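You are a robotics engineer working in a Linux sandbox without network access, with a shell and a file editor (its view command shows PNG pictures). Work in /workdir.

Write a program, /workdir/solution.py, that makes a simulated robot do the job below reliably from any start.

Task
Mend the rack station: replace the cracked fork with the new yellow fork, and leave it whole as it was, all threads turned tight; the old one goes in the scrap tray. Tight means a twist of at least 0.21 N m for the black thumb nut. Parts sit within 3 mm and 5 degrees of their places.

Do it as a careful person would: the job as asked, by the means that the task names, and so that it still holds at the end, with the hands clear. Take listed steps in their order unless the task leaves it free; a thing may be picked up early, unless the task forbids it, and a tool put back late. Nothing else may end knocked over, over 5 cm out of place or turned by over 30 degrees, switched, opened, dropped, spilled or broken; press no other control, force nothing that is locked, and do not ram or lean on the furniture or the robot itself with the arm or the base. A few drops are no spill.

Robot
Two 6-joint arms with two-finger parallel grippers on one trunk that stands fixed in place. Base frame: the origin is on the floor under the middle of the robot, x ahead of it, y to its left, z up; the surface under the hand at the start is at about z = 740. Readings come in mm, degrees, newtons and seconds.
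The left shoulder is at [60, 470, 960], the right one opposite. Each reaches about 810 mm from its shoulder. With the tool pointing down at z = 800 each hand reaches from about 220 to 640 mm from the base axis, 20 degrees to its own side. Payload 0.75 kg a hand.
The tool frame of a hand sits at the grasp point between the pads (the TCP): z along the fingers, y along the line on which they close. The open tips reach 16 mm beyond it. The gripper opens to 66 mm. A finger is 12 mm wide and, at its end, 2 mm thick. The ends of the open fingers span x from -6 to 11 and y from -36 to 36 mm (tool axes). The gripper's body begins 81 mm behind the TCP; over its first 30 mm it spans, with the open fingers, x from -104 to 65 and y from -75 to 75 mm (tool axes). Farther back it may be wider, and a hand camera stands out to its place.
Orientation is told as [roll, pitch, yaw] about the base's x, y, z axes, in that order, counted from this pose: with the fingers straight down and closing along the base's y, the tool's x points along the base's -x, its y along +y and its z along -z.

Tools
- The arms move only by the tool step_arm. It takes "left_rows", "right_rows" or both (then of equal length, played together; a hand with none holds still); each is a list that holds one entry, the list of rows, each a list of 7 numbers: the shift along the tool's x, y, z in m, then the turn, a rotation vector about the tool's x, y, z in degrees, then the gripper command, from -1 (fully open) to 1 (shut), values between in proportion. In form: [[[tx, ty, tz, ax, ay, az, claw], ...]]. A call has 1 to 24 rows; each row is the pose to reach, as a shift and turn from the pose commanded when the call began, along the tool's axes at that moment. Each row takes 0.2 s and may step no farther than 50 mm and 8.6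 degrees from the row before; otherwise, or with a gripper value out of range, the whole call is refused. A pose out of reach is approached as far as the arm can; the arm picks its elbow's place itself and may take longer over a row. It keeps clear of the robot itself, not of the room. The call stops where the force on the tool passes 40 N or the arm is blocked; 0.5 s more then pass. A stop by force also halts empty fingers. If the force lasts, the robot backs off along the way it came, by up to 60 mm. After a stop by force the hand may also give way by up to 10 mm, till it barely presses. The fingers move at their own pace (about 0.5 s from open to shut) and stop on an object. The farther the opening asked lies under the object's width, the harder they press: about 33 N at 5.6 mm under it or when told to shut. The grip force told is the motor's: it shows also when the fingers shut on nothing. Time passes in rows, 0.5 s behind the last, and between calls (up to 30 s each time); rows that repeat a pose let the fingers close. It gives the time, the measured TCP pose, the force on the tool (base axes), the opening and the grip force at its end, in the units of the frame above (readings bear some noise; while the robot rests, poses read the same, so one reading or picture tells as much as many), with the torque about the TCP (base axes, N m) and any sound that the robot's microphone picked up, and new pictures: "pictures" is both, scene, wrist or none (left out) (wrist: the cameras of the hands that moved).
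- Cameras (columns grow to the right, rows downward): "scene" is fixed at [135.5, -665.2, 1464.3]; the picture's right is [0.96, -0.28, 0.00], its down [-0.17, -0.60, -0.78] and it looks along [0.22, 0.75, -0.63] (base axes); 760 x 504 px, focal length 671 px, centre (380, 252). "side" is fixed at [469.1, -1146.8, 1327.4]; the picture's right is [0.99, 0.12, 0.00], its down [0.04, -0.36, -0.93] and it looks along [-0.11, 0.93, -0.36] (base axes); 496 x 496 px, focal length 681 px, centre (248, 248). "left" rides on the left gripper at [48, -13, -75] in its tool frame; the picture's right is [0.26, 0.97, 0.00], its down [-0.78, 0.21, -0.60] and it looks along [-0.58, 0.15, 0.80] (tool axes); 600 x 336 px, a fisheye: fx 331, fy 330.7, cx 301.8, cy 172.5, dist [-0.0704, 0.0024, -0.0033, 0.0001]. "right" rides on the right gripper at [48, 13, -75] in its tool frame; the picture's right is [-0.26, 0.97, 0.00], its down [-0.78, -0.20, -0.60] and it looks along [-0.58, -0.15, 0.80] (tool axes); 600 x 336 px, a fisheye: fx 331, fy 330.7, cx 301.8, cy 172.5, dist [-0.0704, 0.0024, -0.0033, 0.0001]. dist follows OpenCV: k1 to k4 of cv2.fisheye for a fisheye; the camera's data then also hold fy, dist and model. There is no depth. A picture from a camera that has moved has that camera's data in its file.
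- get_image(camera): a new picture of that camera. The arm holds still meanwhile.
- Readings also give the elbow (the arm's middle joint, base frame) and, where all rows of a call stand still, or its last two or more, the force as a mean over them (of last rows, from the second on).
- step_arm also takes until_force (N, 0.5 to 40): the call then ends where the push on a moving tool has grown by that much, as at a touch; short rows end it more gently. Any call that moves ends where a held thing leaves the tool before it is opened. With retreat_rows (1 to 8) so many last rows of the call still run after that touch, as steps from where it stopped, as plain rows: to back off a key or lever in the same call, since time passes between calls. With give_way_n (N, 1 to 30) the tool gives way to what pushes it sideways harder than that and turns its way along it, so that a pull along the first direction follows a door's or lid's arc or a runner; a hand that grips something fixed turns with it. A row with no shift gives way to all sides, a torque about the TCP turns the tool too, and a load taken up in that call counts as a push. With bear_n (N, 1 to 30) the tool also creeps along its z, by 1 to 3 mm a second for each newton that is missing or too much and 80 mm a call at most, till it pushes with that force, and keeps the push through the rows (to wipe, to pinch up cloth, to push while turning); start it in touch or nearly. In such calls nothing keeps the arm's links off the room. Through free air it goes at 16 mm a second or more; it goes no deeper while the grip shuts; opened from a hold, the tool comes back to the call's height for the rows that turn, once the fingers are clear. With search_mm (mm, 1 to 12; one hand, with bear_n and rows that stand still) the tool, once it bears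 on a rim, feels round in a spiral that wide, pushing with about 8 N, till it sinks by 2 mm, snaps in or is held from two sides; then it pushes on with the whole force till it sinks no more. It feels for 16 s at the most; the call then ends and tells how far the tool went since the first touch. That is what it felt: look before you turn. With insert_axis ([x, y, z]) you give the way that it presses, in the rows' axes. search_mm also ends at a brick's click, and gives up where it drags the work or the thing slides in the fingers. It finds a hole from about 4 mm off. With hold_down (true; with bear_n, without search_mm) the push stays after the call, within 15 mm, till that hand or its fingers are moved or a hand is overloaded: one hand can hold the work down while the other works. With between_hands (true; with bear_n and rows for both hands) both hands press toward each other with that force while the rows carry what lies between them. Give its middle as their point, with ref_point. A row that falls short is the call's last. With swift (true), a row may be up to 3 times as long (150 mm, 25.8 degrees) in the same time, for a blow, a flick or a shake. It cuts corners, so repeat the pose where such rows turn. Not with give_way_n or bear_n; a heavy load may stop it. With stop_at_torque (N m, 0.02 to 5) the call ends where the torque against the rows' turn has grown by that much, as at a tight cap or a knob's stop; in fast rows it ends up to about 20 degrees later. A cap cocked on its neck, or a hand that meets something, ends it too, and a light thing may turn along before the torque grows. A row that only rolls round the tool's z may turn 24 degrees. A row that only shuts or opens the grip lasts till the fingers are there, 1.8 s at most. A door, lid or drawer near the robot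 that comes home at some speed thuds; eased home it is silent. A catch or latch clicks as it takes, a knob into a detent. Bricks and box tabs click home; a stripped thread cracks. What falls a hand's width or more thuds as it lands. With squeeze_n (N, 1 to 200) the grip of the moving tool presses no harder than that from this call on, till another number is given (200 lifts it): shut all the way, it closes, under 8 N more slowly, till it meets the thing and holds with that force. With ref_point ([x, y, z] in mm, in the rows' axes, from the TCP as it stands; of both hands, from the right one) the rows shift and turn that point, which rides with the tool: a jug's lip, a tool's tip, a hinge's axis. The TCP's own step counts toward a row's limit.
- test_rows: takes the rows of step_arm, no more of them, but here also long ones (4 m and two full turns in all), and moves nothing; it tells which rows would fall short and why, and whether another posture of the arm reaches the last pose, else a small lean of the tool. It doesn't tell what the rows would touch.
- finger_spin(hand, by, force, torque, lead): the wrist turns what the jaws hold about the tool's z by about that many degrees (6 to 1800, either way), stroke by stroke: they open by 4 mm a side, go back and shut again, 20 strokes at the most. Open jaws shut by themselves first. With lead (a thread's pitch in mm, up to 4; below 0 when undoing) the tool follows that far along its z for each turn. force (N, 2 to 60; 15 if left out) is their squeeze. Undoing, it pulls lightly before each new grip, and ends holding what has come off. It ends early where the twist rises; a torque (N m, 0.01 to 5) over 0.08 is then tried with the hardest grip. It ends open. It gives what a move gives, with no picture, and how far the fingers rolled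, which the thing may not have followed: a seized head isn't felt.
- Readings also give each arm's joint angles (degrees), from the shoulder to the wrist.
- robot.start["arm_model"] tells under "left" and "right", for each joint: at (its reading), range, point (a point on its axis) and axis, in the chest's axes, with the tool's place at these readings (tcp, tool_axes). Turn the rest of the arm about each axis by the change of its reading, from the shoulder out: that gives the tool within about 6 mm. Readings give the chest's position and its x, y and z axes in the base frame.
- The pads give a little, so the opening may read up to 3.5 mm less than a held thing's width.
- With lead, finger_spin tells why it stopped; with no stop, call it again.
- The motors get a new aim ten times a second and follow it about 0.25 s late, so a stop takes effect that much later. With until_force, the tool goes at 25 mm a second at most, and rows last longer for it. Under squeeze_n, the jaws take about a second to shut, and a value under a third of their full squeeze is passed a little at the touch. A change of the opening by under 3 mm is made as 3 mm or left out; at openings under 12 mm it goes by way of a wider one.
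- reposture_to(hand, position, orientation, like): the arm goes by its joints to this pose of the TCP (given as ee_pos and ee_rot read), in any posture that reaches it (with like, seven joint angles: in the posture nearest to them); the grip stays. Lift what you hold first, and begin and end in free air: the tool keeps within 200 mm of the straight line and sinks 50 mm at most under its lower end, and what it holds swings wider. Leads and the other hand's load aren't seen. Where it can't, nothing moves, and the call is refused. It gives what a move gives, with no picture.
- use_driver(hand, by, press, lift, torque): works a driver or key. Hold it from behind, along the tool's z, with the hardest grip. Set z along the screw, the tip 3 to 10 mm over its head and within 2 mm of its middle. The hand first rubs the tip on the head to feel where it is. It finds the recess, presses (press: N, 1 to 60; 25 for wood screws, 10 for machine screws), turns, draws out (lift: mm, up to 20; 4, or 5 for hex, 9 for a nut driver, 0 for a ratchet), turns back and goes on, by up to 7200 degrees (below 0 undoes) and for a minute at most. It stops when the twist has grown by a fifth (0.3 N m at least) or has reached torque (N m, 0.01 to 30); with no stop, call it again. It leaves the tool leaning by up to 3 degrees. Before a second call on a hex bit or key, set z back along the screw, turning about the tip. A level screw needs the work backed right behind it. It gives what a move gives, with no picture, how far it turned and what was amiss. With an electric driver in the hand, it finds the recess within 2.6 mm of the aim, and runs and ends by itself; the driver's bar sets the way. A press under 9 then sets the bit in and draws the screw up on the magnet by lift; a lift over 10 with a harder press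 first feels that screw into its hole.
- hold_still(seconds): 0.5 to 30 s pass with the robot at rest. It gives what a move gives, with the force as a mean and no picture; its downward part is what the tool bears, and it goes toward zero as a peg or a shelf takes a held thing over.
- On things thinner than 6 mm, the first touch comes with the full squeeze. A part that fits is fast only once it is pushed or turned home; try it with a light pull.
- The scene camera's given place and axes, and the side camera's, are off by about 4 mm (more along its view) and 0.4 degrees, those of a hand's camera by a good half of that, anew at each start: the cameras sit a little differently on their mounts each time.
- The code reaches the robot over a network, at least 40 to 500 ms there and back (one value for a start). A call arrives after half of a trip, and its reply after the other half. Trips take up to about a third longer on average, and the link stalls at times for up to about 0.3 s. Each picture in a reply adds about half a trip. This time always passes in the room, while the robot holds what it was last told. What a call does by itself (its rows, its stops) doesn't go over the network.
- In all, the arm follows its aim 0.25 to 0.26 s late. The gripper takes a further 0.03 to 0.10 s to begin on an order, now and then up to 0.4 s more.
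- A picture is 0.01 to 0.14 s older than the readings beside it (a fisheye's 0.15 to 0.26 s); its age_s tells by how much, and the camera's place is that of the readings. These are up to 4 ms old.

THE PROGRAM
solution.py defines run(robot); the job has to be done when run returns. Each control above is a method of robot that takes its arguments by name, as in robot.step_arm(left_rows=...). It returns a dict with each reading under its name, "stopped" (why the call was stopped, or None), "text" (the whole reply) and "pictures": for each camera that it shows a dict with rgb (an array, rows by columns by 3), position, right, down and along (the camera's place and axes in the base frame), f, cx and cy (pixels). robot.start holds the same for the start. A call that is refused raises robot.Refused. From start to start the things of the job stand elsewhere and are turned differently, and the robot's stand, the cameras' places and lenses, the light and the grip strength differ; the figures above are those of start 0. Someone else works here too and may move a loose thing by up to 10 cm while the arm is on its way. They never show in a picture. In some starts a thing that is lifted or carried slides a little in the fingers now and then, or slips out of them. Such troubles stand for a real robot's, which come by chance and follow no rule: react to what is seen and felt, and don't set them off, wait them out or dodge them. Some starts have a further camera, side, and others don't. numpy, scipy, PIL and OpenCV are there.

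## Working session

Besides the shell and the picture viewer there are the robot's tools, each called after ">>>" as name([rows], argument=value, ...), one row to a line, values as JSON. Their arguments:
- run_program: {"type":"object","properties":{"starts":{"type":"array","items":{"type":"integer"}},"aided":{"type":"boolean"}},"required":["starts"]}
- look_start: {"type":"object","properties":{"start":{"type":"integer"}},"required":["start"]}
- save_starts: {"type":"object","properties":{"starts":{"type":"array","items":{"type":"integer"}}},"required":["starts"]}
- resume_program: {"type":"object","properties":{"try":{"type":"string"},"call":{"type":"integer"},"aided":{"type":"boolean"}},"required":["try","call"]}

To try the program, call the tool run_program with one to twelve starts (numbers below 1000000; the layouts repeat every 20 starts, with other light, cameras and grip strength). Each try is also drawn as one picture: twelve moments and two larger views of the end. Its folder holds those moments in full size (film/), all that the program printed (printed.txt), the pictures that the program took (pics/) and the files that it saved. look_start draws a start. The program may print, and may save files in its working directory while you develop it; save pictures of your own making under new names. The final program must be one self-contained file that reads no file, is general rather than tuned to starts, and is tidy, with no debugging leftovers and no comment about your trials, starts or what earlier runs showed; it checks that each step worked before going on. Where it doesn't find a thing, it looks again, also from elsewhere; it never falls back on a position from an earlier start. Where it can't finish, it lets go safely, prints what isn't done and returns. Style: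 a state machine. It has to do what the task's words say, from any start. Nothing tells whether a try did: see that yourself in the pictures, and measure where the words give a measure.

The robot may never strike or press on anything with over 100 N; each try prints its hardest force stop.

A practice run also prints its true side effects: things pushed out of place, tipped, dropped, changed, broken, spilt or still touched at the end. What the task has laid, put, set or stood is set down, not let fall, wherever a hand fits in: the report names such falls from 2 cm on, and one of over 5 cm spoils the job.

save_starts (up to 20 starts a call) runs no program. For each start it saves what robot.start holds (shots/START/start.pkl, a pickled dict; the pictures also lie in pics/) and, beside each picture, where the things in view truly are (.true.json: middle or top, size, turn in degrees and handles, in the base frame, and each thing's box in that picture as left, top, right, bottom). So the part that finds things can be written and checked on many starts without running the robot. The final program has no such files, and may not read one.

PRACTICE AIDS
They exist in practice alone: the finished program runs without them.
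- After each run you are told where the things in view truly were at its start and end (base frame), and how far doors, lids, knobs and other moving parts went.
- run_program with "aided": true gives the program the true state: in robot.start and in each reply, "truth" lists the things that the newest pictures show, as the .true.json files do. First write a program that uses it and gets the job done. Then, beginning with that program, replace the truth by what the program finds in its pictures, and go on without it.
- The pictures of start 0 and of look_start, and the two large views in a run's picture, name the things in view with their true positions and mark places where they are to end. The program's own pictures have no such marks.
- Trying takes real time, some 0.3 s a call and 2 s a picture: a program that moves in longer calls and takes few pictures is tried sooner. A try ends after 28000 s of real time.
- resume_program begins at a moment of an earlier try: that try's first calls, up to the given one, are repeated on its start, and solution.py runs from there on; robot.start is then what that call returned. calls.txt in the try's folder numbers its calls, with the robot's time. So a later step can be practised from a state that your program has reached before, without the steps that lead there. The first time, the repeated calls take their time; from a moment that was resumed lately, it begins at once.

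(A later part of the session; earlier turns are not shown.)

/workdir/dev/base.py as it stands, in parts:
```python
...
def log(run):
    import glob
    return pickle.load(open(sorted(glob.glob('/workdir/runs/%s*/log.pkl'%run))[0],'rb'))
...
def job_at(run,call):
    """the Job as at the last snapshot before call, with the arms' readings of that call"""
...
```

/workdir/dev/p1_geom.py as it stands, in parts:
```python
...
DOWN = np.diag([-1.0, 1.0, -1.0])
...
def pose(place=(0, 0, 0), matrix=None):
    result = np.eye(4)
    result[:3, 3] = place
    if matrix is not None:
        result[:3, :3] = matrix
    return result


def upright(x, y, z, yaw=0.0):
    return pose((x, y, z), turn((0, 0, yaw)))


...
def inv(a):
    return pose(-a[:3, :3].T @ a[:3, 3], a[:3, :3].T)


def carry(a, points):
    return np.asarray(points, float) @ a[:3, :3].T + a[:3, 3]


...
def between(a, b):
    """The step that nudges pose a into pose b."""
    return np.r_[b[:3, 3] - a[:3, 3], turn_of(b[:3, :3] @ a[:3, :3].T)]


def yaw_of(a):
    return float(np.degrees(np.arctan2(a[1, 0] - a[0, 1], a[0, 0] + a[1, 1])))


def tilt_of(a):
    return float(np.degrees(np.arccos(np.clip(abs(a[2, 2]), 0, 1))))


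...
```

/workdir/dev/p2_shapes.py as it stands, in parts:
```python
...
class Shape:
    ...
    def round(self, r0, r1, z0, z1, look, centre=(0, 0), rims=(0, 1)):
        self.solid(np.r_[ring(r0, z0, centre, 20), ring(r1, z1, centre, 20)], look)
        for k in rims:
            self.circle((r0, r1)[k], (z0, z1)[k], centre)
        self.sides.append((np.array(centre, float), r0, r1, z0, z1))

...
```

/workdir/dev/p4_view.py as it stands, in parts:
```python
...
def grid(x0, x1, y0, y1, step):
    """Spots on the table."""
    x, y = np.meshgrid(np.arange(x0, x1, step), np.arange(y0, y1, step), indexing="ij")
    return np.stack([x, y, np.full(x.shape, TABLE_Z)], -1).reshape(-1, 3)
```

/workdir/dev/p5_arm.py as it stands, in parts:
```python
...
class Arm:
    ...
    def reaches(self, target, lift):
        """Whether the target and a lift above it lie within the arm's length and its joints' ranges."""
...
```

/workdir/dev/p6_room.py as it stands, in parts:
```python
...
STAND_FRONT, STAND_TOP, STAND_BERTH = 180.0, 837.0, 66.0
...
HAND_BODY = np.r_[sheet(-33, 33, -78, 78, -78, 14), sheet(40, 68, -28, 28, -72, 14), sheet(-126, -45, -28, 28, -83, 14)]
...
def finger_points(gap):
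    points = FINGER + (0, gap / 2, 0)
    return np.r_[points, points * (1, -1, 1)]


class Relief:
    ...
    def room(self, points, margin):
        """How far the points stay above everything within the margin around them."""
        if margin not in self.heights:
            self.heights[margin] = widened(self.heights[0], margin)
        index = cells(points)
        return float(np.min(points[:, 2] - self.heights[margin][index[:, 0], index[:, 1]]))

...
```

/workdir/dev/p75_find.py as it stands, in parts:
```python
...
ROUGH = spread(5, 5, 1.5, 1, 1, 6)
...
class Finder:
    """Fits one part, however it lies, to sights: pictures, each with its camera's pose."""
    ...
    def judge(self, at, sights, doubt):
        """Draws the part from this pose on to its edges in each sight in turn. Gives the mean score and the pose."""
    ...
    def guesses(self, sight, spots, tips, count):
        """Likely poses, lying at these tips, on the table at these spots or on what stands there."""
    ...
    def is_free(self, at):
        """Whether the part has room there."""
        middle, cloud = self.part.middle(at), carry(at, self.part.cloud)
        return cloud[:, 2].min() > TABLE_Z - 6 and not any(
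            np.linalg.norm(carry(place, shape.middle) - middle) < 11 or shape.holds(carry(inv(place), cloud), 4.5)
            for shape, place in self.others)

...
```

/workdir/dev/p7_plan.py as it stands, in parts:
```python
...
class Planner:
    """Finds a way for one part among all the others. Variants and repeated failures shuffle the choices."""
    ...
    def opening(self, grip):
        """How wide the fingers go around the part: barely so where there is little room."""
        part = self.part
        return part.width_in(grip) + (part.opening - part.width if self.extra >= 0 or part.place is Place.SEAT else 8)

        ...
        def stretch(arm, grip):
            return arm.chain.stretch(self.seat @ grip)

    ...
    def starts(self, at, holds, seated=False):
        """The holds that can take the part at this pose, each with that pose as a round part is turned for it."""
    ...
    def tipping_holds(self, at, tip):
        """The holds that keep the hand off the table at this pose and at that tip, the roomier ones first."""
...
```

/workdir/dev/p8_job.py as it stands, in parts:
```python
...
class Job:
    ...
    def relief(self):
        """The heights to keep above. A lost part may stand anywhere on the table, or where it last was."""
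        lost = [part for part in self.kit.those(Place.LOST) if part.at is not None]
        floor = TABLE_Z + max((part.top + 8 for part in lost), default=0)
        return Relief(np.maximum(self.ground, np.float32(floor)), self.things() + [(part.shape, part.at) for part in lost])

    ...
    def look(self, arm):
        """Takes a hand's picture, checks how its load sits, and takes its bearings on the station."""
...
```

```bash
cd /workdir && cat dev/p4_view.py; cat dev/base.py dev/pics.py
```

```text
# --------------------------------------------------------------------------
# Pictures, and the fitting of shapes to the edges in them
# --------------------------------------------------------------------------

class View:
    """One picture with its lens. Poses of things are told in the camera's frame."""

    def __init__(self, picture):
        self.rgb = np.asarray(picture["rgb"], np.float32)
        self.focus = np.array([picture["f"], picture.get("fy", picture["f"])], float)
        self.centre = np.array([picture["cx"], picture["cy"]], float)
        self.dist = np.array(picture["dist"], float) if picture.get("model") == "fisheye" else None
        u, _, v = np.linalg.svd(np.array([picture["right"], picture["down"], picture["along"]], float).T)
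        self.told = pose(picture["position"], u @ v)
        self.height, self.width = self.rgb.shape[:2]
        red, green, blue = np.moveaxis(self.rgb, 2, 0)
        self.planes = np.dstack([0.35 * red + 0.5 * green + 0.15 * blue, (red + green) / 2 - blue, red - green])
        self.light = cv2.GaussianBlur(self.planes[..., 0], (0, 0), 6)
        self.glare = cv2.dilate(cv2.GaussianBlur(self.rgb.min(2), (0, 0), 1.5), np.ones((5, 5))) > 240
        self.slopes = {}
        self.blockers = []

    def bend(self, angle):
        square = angle * angle
        k = self.dist
        return 1 + square * (k[0] + square * (k[1] + square * (k[2] + square * k[3])))

    def project(self, points):
        flat = points[..., :2]
        if self.dist is None:
            return self.centre + self.focus * flat / np.maximum(points[..., 2:], 1e-6)
        radius = np.linalg.norm(flat, axis=-1, keepdims=True) + 1e-9
        angle = np.minimum(np.arctan2(radius, points[..., 2:]), 1.5)
        return self.centre + self.focus * flat * (angle * self.bend(angle) / radius)

    def rays(self, pixels):
        flat = (np.asarray(pixels, float) - self.centre) / self.focus
        if self.dist is None:
            return unit(np.concatenate([flat, np.ones_like(flat[..., :1])], -1))
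        radius = np.linalg.norm(flat, axis=-1, keepdims=True) + 1e-9
        angle = radius
        for _ in range(8):
            angle = radius / self.bend(np.minimum(angle, 1.4))
        return np.concatenate([flat * np.sin(angle) / radius, np.cos(angle)], -1)

    def inside(self, pixels, margin=3):
        u, v = pixels[..., 0], pixels[..., 1]
        within = (u > margin) & (u < self.width - 1 - margin) & (v > margin) & (v < self.height - 1 - margin)
        if self.dist is not None:
            within &= np.hypot(u - self.centre[0], v - self.centre[1]) < 0.53 * self.width
        return within

    def glaring(self, pixels):
        u, v = np.clip(np.round(pixels), 0, (self.width - 1, self.height - 1)).astype(int).T
        return self.glare[v, u]

    def gradients(self, blur):
        smooth = cv2.GaussianBlur(self.planes, (0, 0), blur)
        return [cv2.Sobel(smooth, cv2.CV_32F, 1 - k, k) * (blur + 1) for k in (0, 1)]

    def slope(self, blur):
        """Colour gradients, across and down, against how bright and how busy the picture is around them."""
        if blur not in self.slopes:
            across, down = self.gradients(blur)
            busy = np.sqrt(cv2.GaussianBlur(np.sum(across ** 2 + down ** 2, axis=2), (0, 0), 5))
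            scale = 40 / (busy + 0.3 * self.light + 60)[..., None]
            self.slopes[blur] = across * scale, down * scale
        return self.slopes[blur]


def sample(image, pixels):
    return cv2.remap(image, pixels.astype(np.float32), None, cv2.INTER_LINEAR, borderMode=cv2.BORDER_REPLICATE)


def trace(things, rays, shrink=0.0, up=UP):
    """The nearest of the things, each a shape and its pose, along rays from the camera."""
    depth = np.full(len(rays), np.inf)
    looks = np.tile(np.array(GROUND, float), (len(rays), 1))
    for shape, at in things:
        reach, look = shape.hit(inv(at)[:3, 3], rays @ at[:3, :3], shrink, up @ at[:3, :3])
        nearer = reach < depth
        depth[nearer], looks[nearer] = reach[nearer], look[nearer]
    return depth, looks


def seen_from(camera, things):
    return [(shape, inv(camera) @ at) for shape, at in things]


def unhidden(points, things):
    """Which of the points, told in a camera's frame like the things, lie in front of them all."""
    return trace(things, unit(points))[0] > np.linalg.norm(points, axis=1)


class Edges:
    """The edges of a group of things that show in a view, and the contrast to expect across each."""

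    def __init__(self, view, group, at, others=(), whole=False):
        self.view = view
        things = [(shape, at @ place) for shape, place in group]
        points, tangents = [], []
        for shape, place in things:
            own_points, own_tangents = shape.edges_from(inv(place)[:3, 3])
            points.append(carry(place, own_points))
            tangents.append(own_tangents @ place[:3, :3].T)
        points, tangents = np.concatenate(points), np.concatenate(tangents)
        pixels = view.project(points)
        along = view.project(points + 0.1 * tangents) - pixels
        distance = np.linalg.norm(points, axis=1)
        keep = (view.inside(pixels) | whole) & (points[:, 2] > 10)
        keep &= np.linalg.norm(along, axis=1) > 0.025 * view.focus[0] / distance
        things += list(others)
        index = np.flatnonzero(keep)
        index = index[trace(things, unit(points[index]), 0.3)[0] > distance[index] - 0.5]
        points, pixels, distance = points[index], pixels[index], distance[index]
        normals = unit(along[index])[:, ::-1] * (1, -1)
        sides = [trace(things, view.rays(pixels + 1.3 * k * normals), up=view.told[2, :3])[1] for k in (-1, 1)]
        for k, looks in () if whole else zip((-1, 1), sides):
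            looks[view.glaring(pixels + 4 * k * normals) & (looks[:, 0] > 105)] = GLARE
        contrast = (sides[1] - sides[0])[:, :3]
        size, unsure = np.linalg.norm(contrast, axis=1), np.hypot(sides[0][:, 3], sides[1][:, 3])
        keep = size > 22
        for offset in () if whole else ((4, 0), (-4, 0), (0, 4), (0, -4)):
            keep &= trace(view.blockers, view.rays(pixels + offset))[0] > distance
        self.points = carry(inv(at), points[keep])
        self.normals = normals[keep]
        self.colours = unit(contrast[keep])
        self.signed = (size > unsure)[keep]
        self.weights = np.minimum(np.maximum(size, 0.7 * unsure)[keep] / 80, 1.0)

    def thin(self, count):
        index = np.unique(np.linspace(0, len(self.points) - 1, count).astype(int))
        self.points, self.normals = self.points[index], self.normals[index]
        self.colours, self.signed, self.weights = self.colours[index], self.signed[index], self.weights[index]

    def response(self, pixels, blur):
        """How strongly the expected edges show at pixels, an array of edges by places."""
        across, down = (sample(slope, pixels) for slope in self.view.slope(blur))
        right, below = self.normals.T[:, :, None, None]
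        over, along = across * right + down * below, across * below - down * right
        colours = np.where(self.signed[:, None, None], self.colours[:, None], unit(over))
        return np.sum(over * colours, 2) - 0.5 * np.abs(np.sum(along * colours, 2))

    def match(self, at, reach, blur):
        """The way to the likeliest edge along each normal, in pixels, and the trust in it."""
        pixels = self.view.project(carry(at, self.points))
        steps = np.arange(-reach - 0.5, reach + 0.75, 0.5)
        profile = self.response(pixels[:, None] + steps[None, :, None] * self.normals[:, None], blur)
        left, middle, right = profile[:, :-2], profile[:, 1:-1], profile[:, 2:]
        quality = np.where((middle >= left) & (middle > right) & (middle > 8), middle / (np.abs(middle) + 40), 0)
        best = (quality * np.exp(-0.5 * (steps[1:-1] / (0.7 * reach)) ** 2)).argmax(1)
        pick = np.arange(len(best)), best
        shift = 0.25 * (left[pick] - right[pick]) / np.minimum(left[pick] - 2 * middle[pick] + right[pick], -1e-6)
        return steps[1:-1][best] + np.clip(shift, -0.5, 0.5), quality[pick]

    def score(self, at):
        """The share of the expected edges that are found in place."""
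        if len(self.points) < 8:
            return 0.0
        way, quality = self.match(at, 2.5, 0.8)
        return float(np.sum(self.weights * np.minimum(quality * 2, 1) * np.exp(-0.5 * (way / 1.2) ** 2))
                     / self.weights.sum())


def image_motion(view, at, points):
    """How the points' pixels move with a nudge of their pose: points by 2 by 6."""
    placed = carry(at, points)
    pixels = view.project(placed)
    shift = np.stack([(view.project(placed + 0.05 * axis) - pixels) / 0.05 for axis in np.eye(3)], -1)
    return np.concatenate([shift, np.radians(1) * np.cross((placed - at[:3, 3])[:, None], shift)], -1)


class Fit:
    """Where a group lies in the camera's frame, how sure that is, and how well its edges show."""

    def __init__(self, at, doubt, score=0.0, count=0):
        self.at, self.doubt, self.score, self.count = at, doubt, score, count


def refine(view, group, at, guess, doubt, others=(), reaches=(6, 4, 3, 2.5, 2.5)):
    """Draws the group from the pose at on to the nearest edges; guess and doubt are what was known before."""
    known = np.linalg.inv(doubt)
    edges, stiffness = None, known
    for k, reach in enumerate(reaches):
        if k % 2 == 0:
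            edges = Edges(view, group, at, others)
        if len(edges.points) < 8:
            return Fit(guess, doubt)
        way, quality = edges.match(at, reach, max(0.8, reach / 4))
        motion = np.einsum("nij,ni->nj", image_motion(view, at, edges.points), edges.normals)
        pull, step = known @ between(at, guess), np.zeros(6)
        for width in (0.7, 0.45, 0.35):
            weight = 0.6 * edges.weights * quality / (1 + ((way - motion @ step) / (width * reach)) ** 2) ** 2
            stiffness = known + motion.T @ (motion * weight[:, None])
            step = np.linalg.solve(stiffness, pull + motion.T @ (weight * way))
        at = nudge(at, step)
    return Fit(at, np.linalg.inv(stiffness), edges.score(at), len(edges.points))


def locate(view, group, guess, doubt, others=(), tries=3):
    """Finds the group in the view within the doubt about its guessed pose."""
    edges = Edges(view, group, guess, others)
    if len(edges.points) < 8:
        return Fit(guess, doubt)
    random = np.random.default_rng(0)
    edges.thin(160)
    pixels = view.project(carry(guess, edges.points))
    root = np.linalg.cholesky(doubt)
    motion = image_motion(view, guess, edges.points) @ root
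    _, sizes, axes = np.linalg.svd(motion.reshape(-1, 6) / np.sqrt(len(pixels)), full_matrices=False)
    if sizes[0] < 1.5:
        return refine(view, group, guess, guess, doubt, others)
    motion = motion @ axes.T
    count = int(np.clip(20 * np.prod(np.maximum(sizes / 1.5, 1)), 300, 5000))
    pool = random.normal(0, 1.2, (count, 6)) * np.minimum(sizes / 3, 1)
    for blur, kept in ((3.0, 40), (2.0, 25), (1.2, 0)):
        found = edges.response(pixels[:, None] + np.einsum("nij,pj->npi", motion, pool), blur)
        merit = edges.weights @ (found / (np.abs(found) + 30)) / edges.weights.sum() - 0.004 * np.sum(pool ** 2, 1)
        pool = pool[np.argsort(-merit)]
        if kept:
            children = np.repeat(distinct(pool, sizes, blur, kept), 40, 0)
            children[np.arange(len(children)) % 40 > 0] += (
                random.normal(0, 1, (len(children) // 40 * 39, 6)) * np.minimum(0.7 * blur / sizes, 0.6))
            pool = children
    starts = [nudge(guess, root @ axes.T @ z) for z in distinct(pool, sizes, 4.0, tries)]
    fits = [refine(view, group, start, guess, doubt, others) for start in starts]
    known = np.linalg.inv(doubt)
    return max(fits, key=lambda f: f.score - 0.004 * between(f.at, guess) @ known @ between(f.at, guess))


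def distinct(pool, sizes, apart, count):
    """The first members of the pool that lie some pixels apart."""
    chosen = pool[:1]
    for member in pool[1:400]:
        if len(chosen) < count and np.linalg.norm((chosen - member) * sizes, axis=1).min() > apart:
            chosen = np.r_[chosen, member[None]]
    return chosen


def scan(view, camera, group, spots, yaws, others=(), tint=None, count=5):
    """Tries the group upright at all the spots and yaws. Gives the likeliest poses, the best first."""
    back = inv(camera)
    middle = carry(group[0][1], group[0][0].middle)
    centres = carry(back, spots + middle[2] * UP)
    pixels, distance = view.project(centres), np.linalg.norm(centres, axis=1)
    keep = view.inside(pixels) & unhidden(centres, seen_from(camera, others))
    if tint is not None:
        chroma = np.array(tint[1:3]) / np.linalg.norm(tint[1:3])
        tinted = view.planes[..., 1:] @ chroma / (view.planes[..., 0] + 30) > 0.2
        keep &= sample(cv2.dilate(tinted.astype(np.uint8), np.ones((7, 7))), pixels[None])[0] > 0
    spots, distance = spots[keep], distance[keep]
    tiles = np.unique(np.floor(spots / (120, 120, 40)), axis=0, return_inverse=True)[1].ravel()
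    found = []
    for tile in np.unique(tiles):
        members = spots[tiles == tile]
        centre = members.mean(0)
        blur = float(np.clip(round(3.0 * view.focus[0] / distance[tiles == tile].mean()), 2, 5))
        for yaw in yaws:
            at = upright(*centre, yaw) @ pose(-middle * (1, 1, 0))
            edges = Edges(view, group, back @ at, whole=True)
            if len(edges.points) < 8:
                continue
            edges.thin(70)
            pixels = view.project(carry(back, carry(at, edges.points)[:, None] + (members - centre)))
            strength = edges.response(pixels, blur) * view.inside(pixels)
            merit = edges.weights @ (strength / (np.abs(strength) + 30)) / edges.weights.sum()
            found += [(merit[k], pose(members[k] - centre) @ at) for k in np.argsort(-merit)[:12]]
    chosen = []
    for _, at in sorted(found, key=lambda entry: -entry[0]):
        if len(chosen) < count and all(np.linalg.norm(between(at, other) * (1, 1, 1, 0, 0, 0.6)) > 12 for other in chosen):
            chosen.append(at)
    return chosen


def grid(x0, x1, y0, y1, step):
    """Spots on the table."""
    x, y = np.meshgrid(np.arange(x0, x1, step), np.arange(y0, y1, step), indexing="ij")
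    return np.stack([x, y, np.full(x.shape, TABLE_Z)], -1).reshape(-1, 3)
exec(open('/workdir/dev/model0.py').read()); exec(open('/workdir/dev/p3_parts.py').read()); exec(open('/workdir/dev/p5_arm.py').read())
def log(run):
    import glob
    return pickle.load(open(sorted(glob.glob('/workdir/runs/%s*/log.pkl'%run))[0],'rb'))
class Fake:
    def __init__(s,start): s.start=start
def replay(L,side):
    """yields index, arm (absorbed), commanded joints"""
    a=Arm(Fake(L[0][2]),side)
    for i,(n,k,r) in enumerate(L):
        if n=='step_arm' and side+'_rows' in k:
            row=np.array(k[side+'_rows'][0][-1]); a.aim=a.aim@pose(row[:3]*1000,turn(row[3:6])); a.absorb(r)
            yield i,a,a.chain.solve(a.aim,a.joints),r
SEATS=dict(fork=(OLD_FORK,pose((0,0,70))),bar=(BAR,pose((0,0,84))),left=(NUT,pose((0,48,96))),right=(NUT,pose((0,-48,96))),holder=(HOLDER,pose((-60,0,28))))
def sights(L,verbose=False):
    """replays the KF; yields index, arm, view, seats, station pose, fit, correction"""
    tr={t['name']:t for t in L[0][2]['truth']}; c=tr['clamp bar']['centre']; S=upright(c[0],c[1],740)
    want=dict(fork=('cracked fork',(-30,0,77)),bar=('clamp bar',(0,0,90)),left=('black thumb nut',(0,48,105)),right=('black thumb nut',(0,-48,105)),holder=('empty tool holder',(-60,0,91)))
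    seats=dict(SEATS); F=Fake(L[0][2]); arms={h:Arm(F,h) for h in ('left','right')}
    for i,(n,k,r) in enumerate(L):
        if 'left_ee_pos' in r:
            for a in arms.values(): a.absorb(r)
        if n=='get_image' and k['camera'] in arms:
            a=arms[k['camera']]; F.get_image=lambda camera:r
            for key,(name,p) in want.items():
                d=[np.linalg.norm(t['centre']-carry(S,p)) for t in r['truth'] if t['name']==name]
                if key in seats and d and min(d)>1.8 and (name!='black thumb nut' or min(d)<60 or len(d)==2): del seats[key]
            v=a.look(); t0=a.tool; at,f=a.sight(v,[(BASE,pose())]+list(seats.values()),S,least=.35)
            yield i,a,v,dict(seats),S,f,between(t0,a.tool)
exec(open('/workdir/dev/p6_room.py').read())
def truths(things):
    d={t['name']:t for t in things}; r={}
    c=d['clamp bar']['centre']; r['S']=upright(c[0],c[1],740)
    t=d['yellow fork']; r['F']=upright(*t['centre'][:2],740,t['yaw']+90)@pose((30,0,0))
    t=d['scrap tray']; r['T']=upright(*t['centre'][:2],740,t['yaw']+90)
    return r
exec(open('/workdir/dev/p65_kit.py').read()); exec(open('/workdir/dev/p7_plan.py').read()); exec(open('/workdir/dev/p75_find.py').read())
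def calls(run,side,a,b,src=None):
    """commanded vs measured, for calls a..b"""
    L=log(run); st=pickle.load(open(sorted(__import__('glob').glob('/workdir/runs/%s*/snaps.pkl'%run))[0],'rb'))['start']; arm=Arm(Fake(st),side); n0=min(i for i,e in enumerate(L) if e is not None)
    if n0: arm.aim=job_at(src or run,n0)[0].arms[side=='right'].aim
    for i,e in enumerate(L):
        if e is None: continue
        n,k,r=e
        if n=='step_arm' and side+'_rows' in k:
            row=np.array(k[side+'_rows'][0][-1]); arm.aim=arm.aim@pose(row[:3]*1000,turn(row[3:6])); arm.absorb(r); aim=arm.aim
            if r['stopped'] or 'out of reach' in r['text']: arm.aim=arm.read
            if a<=i<=b: yield i,arm,aim,k,r
def job_at(run,call):
    """the Job as at the last snapshot before call, with the arms' readings of that call"""
    import glob
    g=dict(globals()); 
    if 'Job' not in g:
        exec(open('/workdir/dev/p8_job.py').read(),globals())
        src=open('/workdir/dev/rec.py').read(); import io as _io; globals().update(_io=_io,_pk=pickle)
        exec(src[src.index('def _objects'):src.index('def _state')],globals())
    old=pickle.load(open(sorted(glob.glob('/workdir/runs/%s*/snaps.pkl'%run))[0],'rb')); k=max(c for c in old['snaps'] if c<=call)
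    F=Fake(old['start']); J=Job(F); _restore(J,old['snaps'][k][1]); L=log(run)
    for i in range(k+1,call+1):
        if 'left_ee_pos' in L[i][2]:
            for a in J.arms: a.absorb(L[i][2])
    F.get_image=lambda camera:L[call][2]
    return J,old['snaps'][k][0]
import sys; exec(open('/workdir/dev/base.py').read())
L=log(sys.argv[1]); sc=float(sys.argv[3]); ims=[]
for i in sys.argv[4:]:
    for h,p in L[int(i)][2]['pictures'].items():
        im=cv2.resize(np.ascontiguousarray(p['rgb']),None,fx=sc,fy=sc,interpolation=cv2.INTER_CUBIC); cv2.putText(im,i,(3,18),0,.6,(0,255,0),2); ims.append(im)
mont(ims,'v/m.png',int(sys.argv[2]))
```

```bash
cd /workdir && cat dev/p1_geom.py dev/p2_shapes.py dev/p3_parts.py
```

```text
from dataclasses import dataclass
from enum import Enum
from itertools import chain, islice, product

import cv2
import numpy as np
from scipy.ndimage import maximum_filter1d
from scipy.spatial import ConvexHull
from scipy.spatial.transform import Rotation

# --------------------------------------------------------------------------
# Poses (4 x 4, millimetres and degrees)
# --------------------------------------------------------------------------

DOWN = np.diag([-1.0, 1.0, -1.0])
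UP = np.array([0.0, 0.0, 1.0])


def unit(v):
    return v / (np.linalg.norm(v, axis=-1, keepdims=True) + 1e-12)


def turn(vector):
    return Rotation.from_rotvec(np.array(vector, float), degrees=True).as_matrix()


def turn_of(matrix):
    return Rotation.from_matrix(matrix[:3, :3]).as_rotvec(degrees=True)


def pose(place=(0, 0, 0), matrix=None):
    result = np.eye(4)
    result[:3, 3] = place
    if matrix is not None:
        result[:3, :3] = matrix
    return result


def upright(x, y, z, yaw=0.0):
    return pose((x, y, z), turn((0, 0, yaw)))


def raised(a, height):
    return pose((0, 0, height)) @ a


def rolled(angle):
    return pose(matrix=turn((0, 0, angle)))


def tipped(angle):
    return pose(matrix=turn((0, angle, 0)))


def inv(a):
    return pose(-a[:3, :3].T @ a[:3, 3], a[:3, :3].T)


def carry(a, points):
    return np.asarray(points, float) @ a[:3, :3].T + a[:3, 3]


def nudge(a, step):
    """The pose shifted by step[:3] and turned about its own origin by step[3:]."""
    return pose(a[:3, 3] + step[:3], turn(step[3:]) @ a[:3, :3])


def between(a, b):
    """The step that nudges pose a into pose b."""
    return np.r_[b[:3, 3] - a[:3, 3], turn_of(b[:3, :3] @ a[:3, :3].T)]


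def yaw_of(a):
    return float(np.degrees(np.arctan2(a[1, 0] - a[0, 1], a[0, 0] + a[1, 1])))


def tilt_of(a):
    return float(np.degrees(np.arccos(np.clip(abs(a[2, 2]), 0, 1))))


def wrap(angle, period=360.0):
    return (angle + period / 2) % period - period / 2


def spread(*sigmas):
    return np.diag(np.square(np.array(sigmas, float)))


def turned_doubt(doubt, frame):
    turned = np.kron(np.eye(2), frame[:3, :3])
    return turned @ doubt @ turned.T


# --------------------------------------------------------------------------
# Shapes: convex solids that hide things, and the edges that show in pictures
# --------------------------------------------------------------------------

# Rough looks of the materials: brightness, yellowness, redness, and how far the brightness may be off.
BLACK = (55, 0, 0, 15)
WHITE = (215, -5, 0, 15)
STEEL = (140, -3, 0, 60)
DARK_STEEL = (100, 0, 0, 30)
OCHRE = (120, 90, 40, 30)
YELLOW = (200, 160, 25, 30)
BEIGE = (185, 15, 15, 90)
OLIVE = (115, 20, 10, 20)
RED = (105, 60, 140, 20)
GROUND = (170, 0, 0, 35)
GLARE = (250, 0, 0, 20)


def ring(radius, z, centre=(0, 0), count=16):
    angle = np.arange(count) * 2 * np.pi / count
    return np.c_[centre[0] + radius * np.cos(angle), centre[1] + radius * np.sin(angle), np.full(count, z)]


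class Shape:
    """A rigid thing: its solids, its fixed edges and its round sides."""

    def __init__(self, step=2.0):
        self.step = step
        self.solids = []
        self.hulls = []
        self.sides = []
        self.points = np.zeros((0, 3))
        self.tangents = np.zeros((0, 3))

    def solid(self, corners, look):
        planes = np.unique(np.round(ConvexHull(corners).equations, 4), axis=0)
        corners = np.asarray(corners, float)
        self.hulls.append(corners)
        middle = (corners.min(0) + corners.max(0)) / 2
        self.solids.append((planes, np.array(look, float), middle, np.linalg.norm(corners - middle, axis=1).max()))

    def edge(self, a, b, margin=1.0, density=1):
        a, b = np.array(a, float), np.array(b, float)
        length, step = np.linalg.norm(b - a), self.step / density
        count = max(1, int((length - 2 * margin) / step + 0.5))
        share = 0.5 + (np.arange(count) - (count - 1) / 2) * step / length
        self.add(a + share[:, None] * (b - a), np.tile(unit(b - a), (count, 1)))

    def add(self, points, tangents):
        self.points = np.r_[self.points, points]
        self.tangents = np.r_[self.tangents, tangents]

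    def circle(self, radius, z, centre=(0, 0), keep=None, fewest=12):
        points = ring(radius, z, centre, max(fewest, int(2 * np.pi * radius / self.step)))
        if keep is not None:
            points = points[keep(points)]
        self.add(points, unit(np.cross(UP, points - (centre[0], centre[1], z))))

    def outline(self, corners, z, closed=True):
        for a, b in zip(corners, corners[1:] + corners[:1] if closed else corners[1:]):
            self.edge((*a, z), (*b, z))

    def prism(self, corners, z0, z1, look, edges=True):
        self.solid([(*c, z) for c in corners for z in (z0, z1)], look)
        if edges:
            self.outline(corners, z0)
            self.outline(corners, z1)
            for c in corners:
                self.edge((*c, z0), (*c, z1))

    def box(self, x0, x1, y0, y1, z0, z1, look, edges=True):
        self.prism([(x0, y0), (x1, y0), (x1, y1), (x0, y1)], z0, z1, look, edges)

    def round(self, r0, r1, z0, z1, look, centre=(0, 0), rims=(0, 1)):
        self.solid(np.r_[ring(r0, z0, centre, 20), ring(r1, z1, centre, 20)], look)
        for k in rims:
            self.circle((r0, r1)[k], (z0, z1)[k], centre)
        self.sides.append((np.array(centre, float), r0, r1, z0, z1))

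    def spot(self, radius, z, centre, look):
        """The mouth of a hole in a level face."""
        self.solid(np.r_[ring(radius, z + 0.02, centre), ring(radius, z + 0.04, centre)], look)
        self.circle(radius, z + 0.04, centre, fewest=int(2 * radius ** 2))

    @property
    def middle(self):
        return (self.points.min(0) + self.points.max(0)) / 2

    def lying(self, tip):
        """The pose in which it rests over the origin, tipped about its y."""
        at = tipped(tip) @ pose(-self.middle)
        return raised(at, -carry(at, np.concatenate(self.hulls))[:, 2].min())

    def edges_from(self, eye):
        """All edge points and their directions, with the outlines of round sides as seen from eye."""
        points, tangents = [self.points], [self.tangents]
        for centre, r0, r1, z0, z1 in self.sides:
            slope = (r1 - r0) / (z1 - z0)
            offset = eye[:2] - centre
            cosine = (r0 + slope * (eye[2] - z0)) / (np.linalg.norm(offset) + 1e-9)
            if abs(cosine) >= 0.98:
                continue
            count = max(1, int((z1 - z0) / self.step))
            share = (np.arange(count)[:, None] + 0.5) / count
            for sign in (-1, 1):
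                angle = np.arctan2(offset[1], offset[0]) + sign * np.arccos(cosine)
                out = np.array([np.cos(angle), np.sin(angle)])
                a, b = np.r_[centre + r0 * out, z0], np.r_[centre + r1 * out, z1]
                points.append(a + share * (b - a))
                tangents.append(np.tile(unit(b - a), (count, 1)))
        return np.concatenate(points), np.concatenate(tangents)

    def holds(self, points, depth):
        """Whether any of the points lies this deep inside."""
        return any(np.any((points @ planes[:, :3].T + planes[:, 3]).max(1) < -depth) for planes, *_ in self.solids)

    def hit(self, eye, rays, shrink, up):
        """For rays from eye: the distance to the nearest solid, and the look of the face that is met."""
        depth = np.full(len(rays), np.inf)
        looks = np.zeros((len(rays), 4))
        rise = np.zeros(len(rays))
        for planes, look, middle, radius in self.solids:
            along = rays @ (middle - eye)
            near = np.flatnonzero(np.sum((middle - eye) ** 2) - along ** 2 < radius ** 2)
            if not len(near):
                continue
            slope = rays[near] @ planes[:, :3].T
            slope[np.abs(slope) < 1e-9] = 1e-9
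            reach = -(planes[:, :3] @ eye + planes[:, 3] + shrink) / slope
            entries = np.where(slope < 0, reach, -np.inf)
            enter = entries.max(1)
            met = (enter < np.where(slope > 0, reach, np.inf).min(1)) & (enter > 0) & (enter < depth[near])
            depth[near[met]] = enter[met]
            looks[near[met]] = look
            rise[near[met]] = planes[entries[met].argmax(1), :3] @ up
        return depth, looks * (0.75 + 0.25 * rise[:, None])


def finger_shapes(side):
    """A finger's blade and knuckle; the blade's tip lies at y = 0."""
    def at(x, y, z):
        return np.array([x, side * y, z])

    front = [at(8.7, 0, 14.9), at(8.7, 1.7, 14.9), at(14.9, 15.4, -16), at(21.3, 26.5, -46)]
    back = [at(-1.2, 0, 14.9), at(-12.2, 3.0, -16), at(-23.0, 6.0, -46)]
    blade = Shape(1.5)
    blade.solid(front + back + [at(-1.2, 1.7, 14.9), at(25.7, 8, -67), at(25.7, 33, -67), at(-30.6, 8, -67),
                                at(-30.6, 33, -67)], BLACK)
    for a, b in [(back[0], front[0]), *zip(front, front[1:]), *zip(back, back[1:])]:
        blade.edge(a, b, 0.3)
    knuckle = Shape(1.0)
    knuckle.round(12.0, 12.0, 3.0, 25.5, BLACK, rims=())
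    return blade, knuckle


FINGERS = {side: finger_shapes(side) for side in (-1, 1)}


def fingers(gap):
    """The fingers in the tool's frame."""
    group = []
    for side, (blade, knuckle) in FINGERS.items():
        group.append((blade, pose((0, side * gap / 2, 0))))
        group.append((knuckle, pose((16.3, side * gap / 2, -52.8), turn((-90 * side, 0, 0)))))
    return group


# The station's frame: origin on the table under the block's middle, the fork reaching out along -x.
BLOCK_TOP = 70.0
BAR_SEAT = 84.0
NUT_SEAT = 96.0
STUD_TOP = 110.5
PIN_TOP = 80.0
STUD_Y = 48.0
PIN_Y = 14.0
SLOT_X = -60.0
HOLDER_SEAT = 28.0
TRAY_FLOOR = 4.0
TABLE_Z = 740.0


def base_shape():
    shape = Shape()
    shape.box(-29.8, 29.8, -84.8, 84.8, 0, 6.2, BLACK)
    shape.box(-24.6, 24.6, -65.6, 65.6, 6.2, BLOCK_TOP, WHITE)
    label = [(-24.7, -60.3, 38.7), (-24.7, -25.8, 38.7), (-24.7, -25.8, 55.3), (-24.7, -60.3, 55.3)]
    shape.solid(label + [(x + 0.02, y, z) for x, y, z in label], BLACK)
    for a, b in zip(label, label[1:] + label[:1]):
        shape.edge(a, b)
    for side in (-1, 1):
        shape.round(3.9, 3.9, BLOCK_TOP, STUD_TOP, STEEL, (0, side * STUD_Y))
        shape.round(3.0, 3.0, BLOCK_TOP, PIN_TOP, STEEL, (0, side * PIN_Y))
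    return shape


def fork_shape(look):
    """Origin on the underside, between the two holes."""
    shape = Shape()
    shape.box(-23.8, 22, -28, 28, 0, 14, look)
    for side in (-1, 1):
        arc = [(SLOT_X + 18.5 * np.cos(a), side * 18.5 * np.sin(a)) for a in np.radians(np.linspace(0, 90, 7))]
        prong = [(-73, side * 18.5), (-82, side * 21.6), (-82, side * 26), (-76.2, side * 28)]
        for z in (0, 10):
            shape.outline(arc + prong + [(-23.8, side * 28)], z, closed=False)
        shape.prism([arc[-1], *prong, (SLOT_X, side * 28)], 0, 10, look, edges=False)
        for a, b in zip(arc[::2], arc[2::2]):
            shape.prism([a, b, (b[0], side * 28), (-23.8, side * 28), (-23.8, a[1])], 0, 10, look, edges=False)
        for z in (-0.06, 14):
            shape.spot(3.2, z, (0, side * PIN_Y), DARK_STEEL)
    return shape


def bar_shape():
    """Origin under the middle; the bar lies along y."""
    shape = Shape()
    shape.box(-12, 12, -62, 62, 0, 12, STEEL)
    for side in (-1, 1):
        shape.spot(4.8, 12, (0, side * STUD_Y), BLACK)
    return shape


def nut_shape():
    """Origin under the hub."""
    shape = Shape(1.5)
    shape.round(8.05, 8.05, 0, 7.1, BLACK, rims=(0,))
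    shape.round(14.7, 14.7, 7.1, 19, BLACK)
    return shape


def holder_shape():
    """Origin under the nose; the flanges' flats face along x."""
    shape = Shape()
    rim = np.clip(ring(23.4, 0, count=24), (-21.1, -24, 0), (21.1, 24, 0))
    for z0, z1 in ((35.3, 37.8), (52.3, 55.0)):
        shape.solid(np.r_[rim + (0, 0, z0), rim + (0, 0, z1)], BEIGE)
        for z in (z0, z1):
            shape.circle(23.4, z, keep=lambda points: np.abs(points[:, 0]) < 20.5)
            for x in (-21.1, 21.1):
                shape.edge((x, -10, z), (x, 10, z), density=2)
    shape.round(15.4, 15.4, 0, 4.2, BLACK, rims=(0,))
    shape.prism([(y, x) for x, y, _ in ring(19.75, 0, count=6)], 4.2, 24, BLACK)
    shape.round(14, 14, 24, 35.3, DARK_STEEL, rims=())
    shape.round(18, 18, 37.8, 52.3, DARK_STEEL, rims=())
    shape.round(16, 8.65, 55, 104.5, OLIVE)
    shape.round(7.95, 7.95, 104.5, 108.1, BLACK, rims=(1,))
    shape.round(4.1, 4.1, 108.1, 117.2, BLACK, rims=())
    shape.round(4.1, 6.1, 117.2, 119.8, BLACK, rims=())
    shape.round(6.1, 6.1, 119.8, 121.9, BLACK)
    shape.round(6.1, 3.7, 121.9, 125, BLACK, rims=(1,))
    return shape


def tray_shape():
    """Origin under the middle; the long sides lie along x."""
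    shape = Shape(4.0)
    shape.box(-88, 88, -58, 58, 0, TRAY_FLOOR, RED, edges=False)
    for side in (-1, 1):
        shape.box(-90, 90, side * 57, side * 60, 0, 25, RED, edges=False)
        shape.box(side * 87, side * 90, -60, 60, 0, 25, RED, edges=False)
        for z in (0, 25):
            shape.edge((-90, side * 60, z), (90, side * 60, z), 8)
            shape.edge((side * 90, -60, z), (side * 90, 60, z), 8)
    return shape


BASE = base_shape()
TRAY = tray_shape()
OLD_FORK = fork_shape(OCHRE)
NEW_FORK = fork_shape(YELLOW)
BAR = bar_shape()
NUT = nut_shape()
HOLDER = holder_shape()
```

```bash
cd /workdir && cat > /tmp/a.py <<'E'
exec(open('/workdir/dev/base.py').read())
L=log('041_start46')
print([(i,L[i][1]['camera']) for i in range(295,315) if L[i][0]=='get_image'])
E
python /tmp/a.py; python dev/pics.py 041_start46 2 1.0 $(python /tmp/a.py | grep -o '([0-9]*' | tr -d '(' | head -6)
```

```text
[(300, 'right'), (303, 'right'), (305, 'scene'), (307, 'left'), (309, 'left'), (313, 'left')]
```

View /workdir/v/m.png

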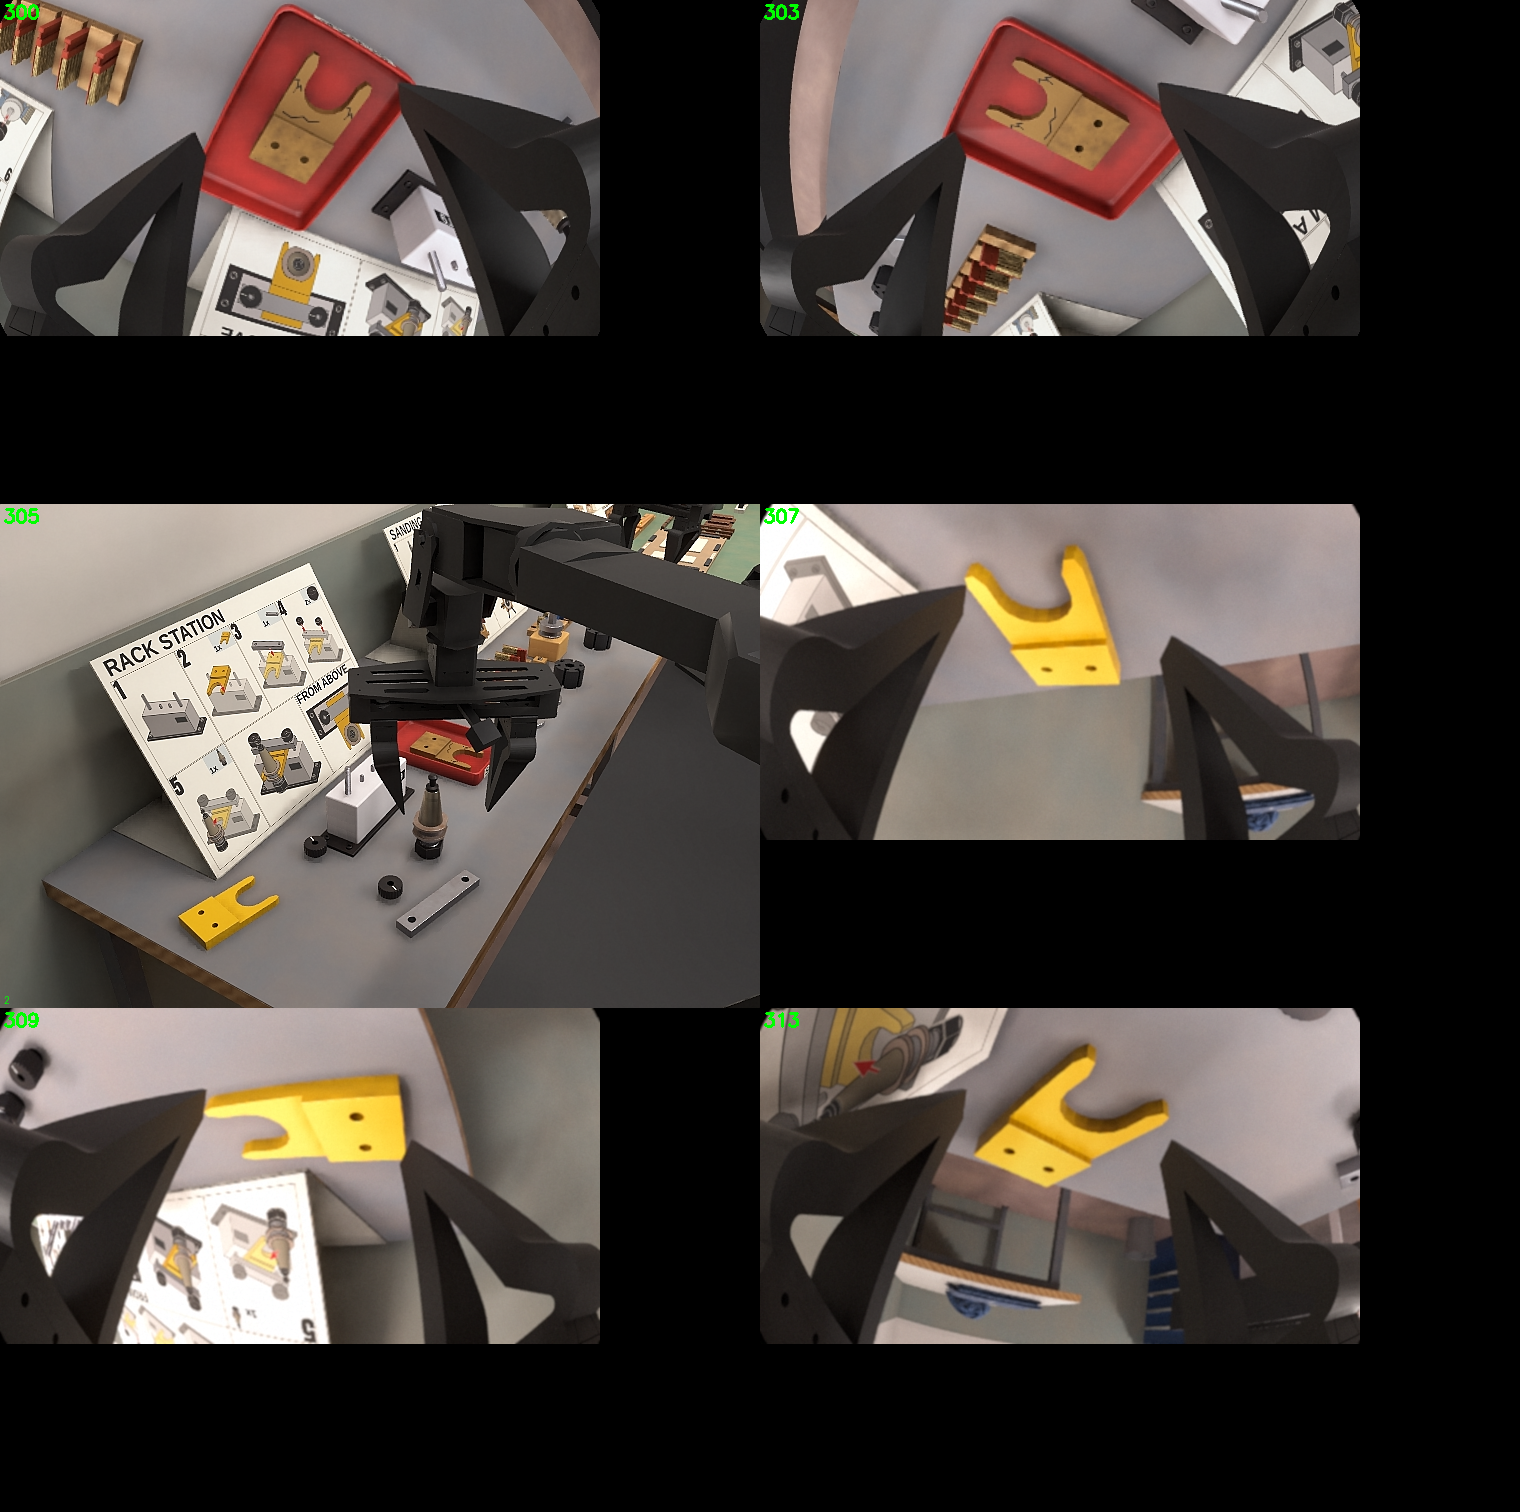

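```bash
cd /workdir && cat > /tmp/a.py <<'E'
exec(open('/workdir/dev/base.py').read())
run='041_start46'
J,st=job_at(run,300)
arm=J.arms[1]; v=J.look(arm); cam=arm.camera; part=J.kit.old_fork
F=Finder(part,J.kit,J.station)
print('last',between(J.station,part.at),'tray',between(J.station,J.kit.tray.at))
at=J.station@upright(2,-194,4,0)
print(F.judge(at,[(v,cam)],ROUGH)[0],F.is_free(at))
s,a=F.judge(at,[(v,cam)],ROUGH); print(between(at,a),F.is_free(a))
x,y=J.station[:2,3]
spots = grid(max(x - 260, STAND_FRONT), x + 130, y - 420, y + 320, 4)
for g in F.guesses((v,cam),spots,part.lies[:2],3):
    s,a=F.judge(g,[(v,cam)],ROUGH); print(between(J.station,g).round(),round(s,2),between(J.station,a).round(),F.is_free(a))
E
python /tmp/a.py
```

```text
last [   5.44 -198.1    47.65    0.69   -0.45    0.07] tray [ -14.62 -206.26    0.      0.      0.     -0.25]
0.8371306177851439 True
[-1.08 -2.54  1.87 -0.06  0.   -0.26] True
[ -82. -236.    0.   -0.   -0. -180.] 0.17 [ -80. -242.    0.   -0.   -0.  179.] True
[  57. -158.    0.    0.    0.   96.] 0.2 [  56. -158.   -0.    0.    0.   91.] True
[  58. -232.    4.    0.    0.    0.] 0.14 [  59. -237.    4.    0.    0.    5.] True
[ -55. -263.   22.  -74.   67.   74.] 0.32 [ -55. -274.   22.  -73.   68.   72.] True
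[ -67. -263.   26.  -74.   67.   74.] 0.36 [ -66. -275.   26.  -73.   68.   72.] True
[ -77. -259.   22.  -65.   72.   65.] 0.43 [ -78. -259.   22.  -69.   70.   69.] True
```

```bash
cd /workdir && cat > /tmp/a.py <<'E'
exec(open('/workdir/dev/base.py').read())
run='041_start34'
J,st=job_at(run,393); print(st,J.station[:3,3])
part=J.kit.old_fork
for p in J.kit.all: print(p.name,p.place.name,between(J.station,p.at).round())
P=Planner(part,J.kit,J.arms,J.station,J.ground)
for tip in (0,180):
    holds=P.tipping_holds(part.at,tip); print(tip,len(holds))
    for P.extra in (10,0,-4):
        s=list(P.starts(part.at,holds)); print('  ',P.extra,len(s))
P.extra=-4
for arm,grip in holds[:40]:
    if arm.side=='right':
        tool=part.at@grip
        print((inv(J.station)@tool)[:3,3].round(),round(tilt_of(tool)),round(yaw_of(tool@pose(matrix=DOWN))),round(arm.chain.stretch(tool)),round(P.relief.room(carry(tool,HAND_BODY),4)),round(P.relief.room(carry(tool,finger_points(P.opening(grip))),2)),arm.reaches(tool,12))
E
python /tmp/a.py
```

```text
RETIRE [ 506.26 -103.78  740.  ]
the cracked fork ASTRAY [  -0.  -99.   22. -171.   -4.   14.]
the yellow fork TABLE [ -96.  206.    0.   -0.   -0. -137.]
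the clamp bar TABLE [-178.  -73.   -0.   -0.   -0.   -0.]
the right nut TABLE [-57. -87.   0.   0.   0.  -0.]
the left nut TABLE [-119.  -59.    0.   -0.    0.   -0.]
the tool holder TABLE [-181. -285.    0.   -0.    0.   -1.]
the scrap tray TABLE [ -15. -196.    0.    0.    0.    0.]
0 0
   10 0
   0 0
   -4 0
180 102
   10 0
   0 0
   -4 0
[ -22. -101.   33.] 13 -178 513 5 -50 False
[ -15. -101.   31.] 13 2 520 6 -50 True
[ -47. -102.   36.] 13 -178 491 7 -4 False
[ -40. -102.   35.] 13 2 497 6 -14 True
[  8. -99.  28.] 13 -178 540 7 -54 False
[ 14. -99.  27.] 13 2 547 -7 -54 True
[ -25. -101.   32.] 9 -178 480 9 -49 True
[ -20. -101.   33.] 21 -177 547 7 -51 False
[ -13. -100.   30.] 21 3 553 -5 -51 True
[ -18. -101.   32.] 9 2 486 9 -49 True
[ -49. -102.   36.] 9 -178 458 52 -3 True
[ -44. -102.   36.] 21 -177 524 3 -17 False
[ -38. -102.   34.] 21 3 530 0 -28 True
[ -42. -102.   36.] 9 2 464 52 -3 True
[  5. -99.  28.] 9 -178 507 4 -53 True
[ 12. -99.  28.] 9 2 513 4 -53 True
[ 17. -99.  26.] 21 3 580 -47 -55 True
[ 10. -99.  28.] 21 -177 574 11 -55 False
[ -27. -101.   31.] 14 -179 448 49 -49 True
[ -17. -101.   32.] 30 -176 579 9 -52 False
```

```bash
cd /workdir && grep -h -E "^[0-9]+ +(new|old|bar|holder|tray) " runs/03[3-9]*/out.txt runs/04*/out.txt | awk '$3<0.56' | sed 's/  */ /g' | cut -c1-80 | head -40; ls runs | tail -30
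```

```text
21 holder 0.45 208 [ 0.1 0.1 -0. ] 
201 bar 0.42 190 None 
239 new 0.49 115 [ 0.4 0.5 -0.2] 
241 new 0.40 181 [-0.4 0.1 0. ] 
293 bar 0.41 160 None 
315 bar 0.43 160 [ 0. -0.1 -0.3] 
317 bar 0.36 215 [-0.1 -0.1 0.5] 
319 bar 0.41 275 [ 0.3 -0.2 -0.1] 
550 holder 0.49 280 [-0. 0. -0.] 
554 holder 0.42 258 [-0.3 -0. 0. ] 
524 holder 0.48 232 [ 0.2 -0.2 0. ] 
23 holder 0.44 233 [-0.1 0.1 -0. ] 
185 bar 0.37 178 [0.7 0.2 0.2] 
227 new 0.10 134 None 
234 new 0.23 135 None 
242 new 0.12 136 None 
503 holder 0.47 259 [-0.1 0. 0. ] 
508 holder 0.47 229 [ 0.1 -0.1 0. ] 
19 holder 0.45 206 [-0.1 -0.2 0. ] 
193 bar 0.43 172 [-0. 0. 0.1] 
268 bar 0.50 218 [-0.1 -0.6 0.2] 
503 holder 0.41 252 [ 0.2 -0.1 0. ] 
506 holder 0.43 231 [-0.5 0.2 0. ] 
226 new 0.01 199 None 
230 new 0.10 207 None 
496 holder 0.47 271 [ 0.2 -0.3 -0. ] 
594 holder 0.47 273 [0.2 0. 0. ] 
559 holder 0.50 269 [-0.4 0.2 -0. ] 
178 bar 0.40 195 [ 0.4 -0. 0.1] 
523 holder 0.49 267 [-0.3 -0.1 -0. ] 
322 bar 0.03 203 None 
035_start21
035_start22
035_start23
035_start25
035_start34
036_start13
037_start40
037_start41
038_start42
038_start43
039_start44
039_start45
039_start46
039_start47
039_start48
039_start49
039_start50
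039_start51
040_start13
040_start15
040_start17
040_start21
040_start34
040_start9
041_start34
041_start40
041_start42
041_start43
041_start44
041_start46
```

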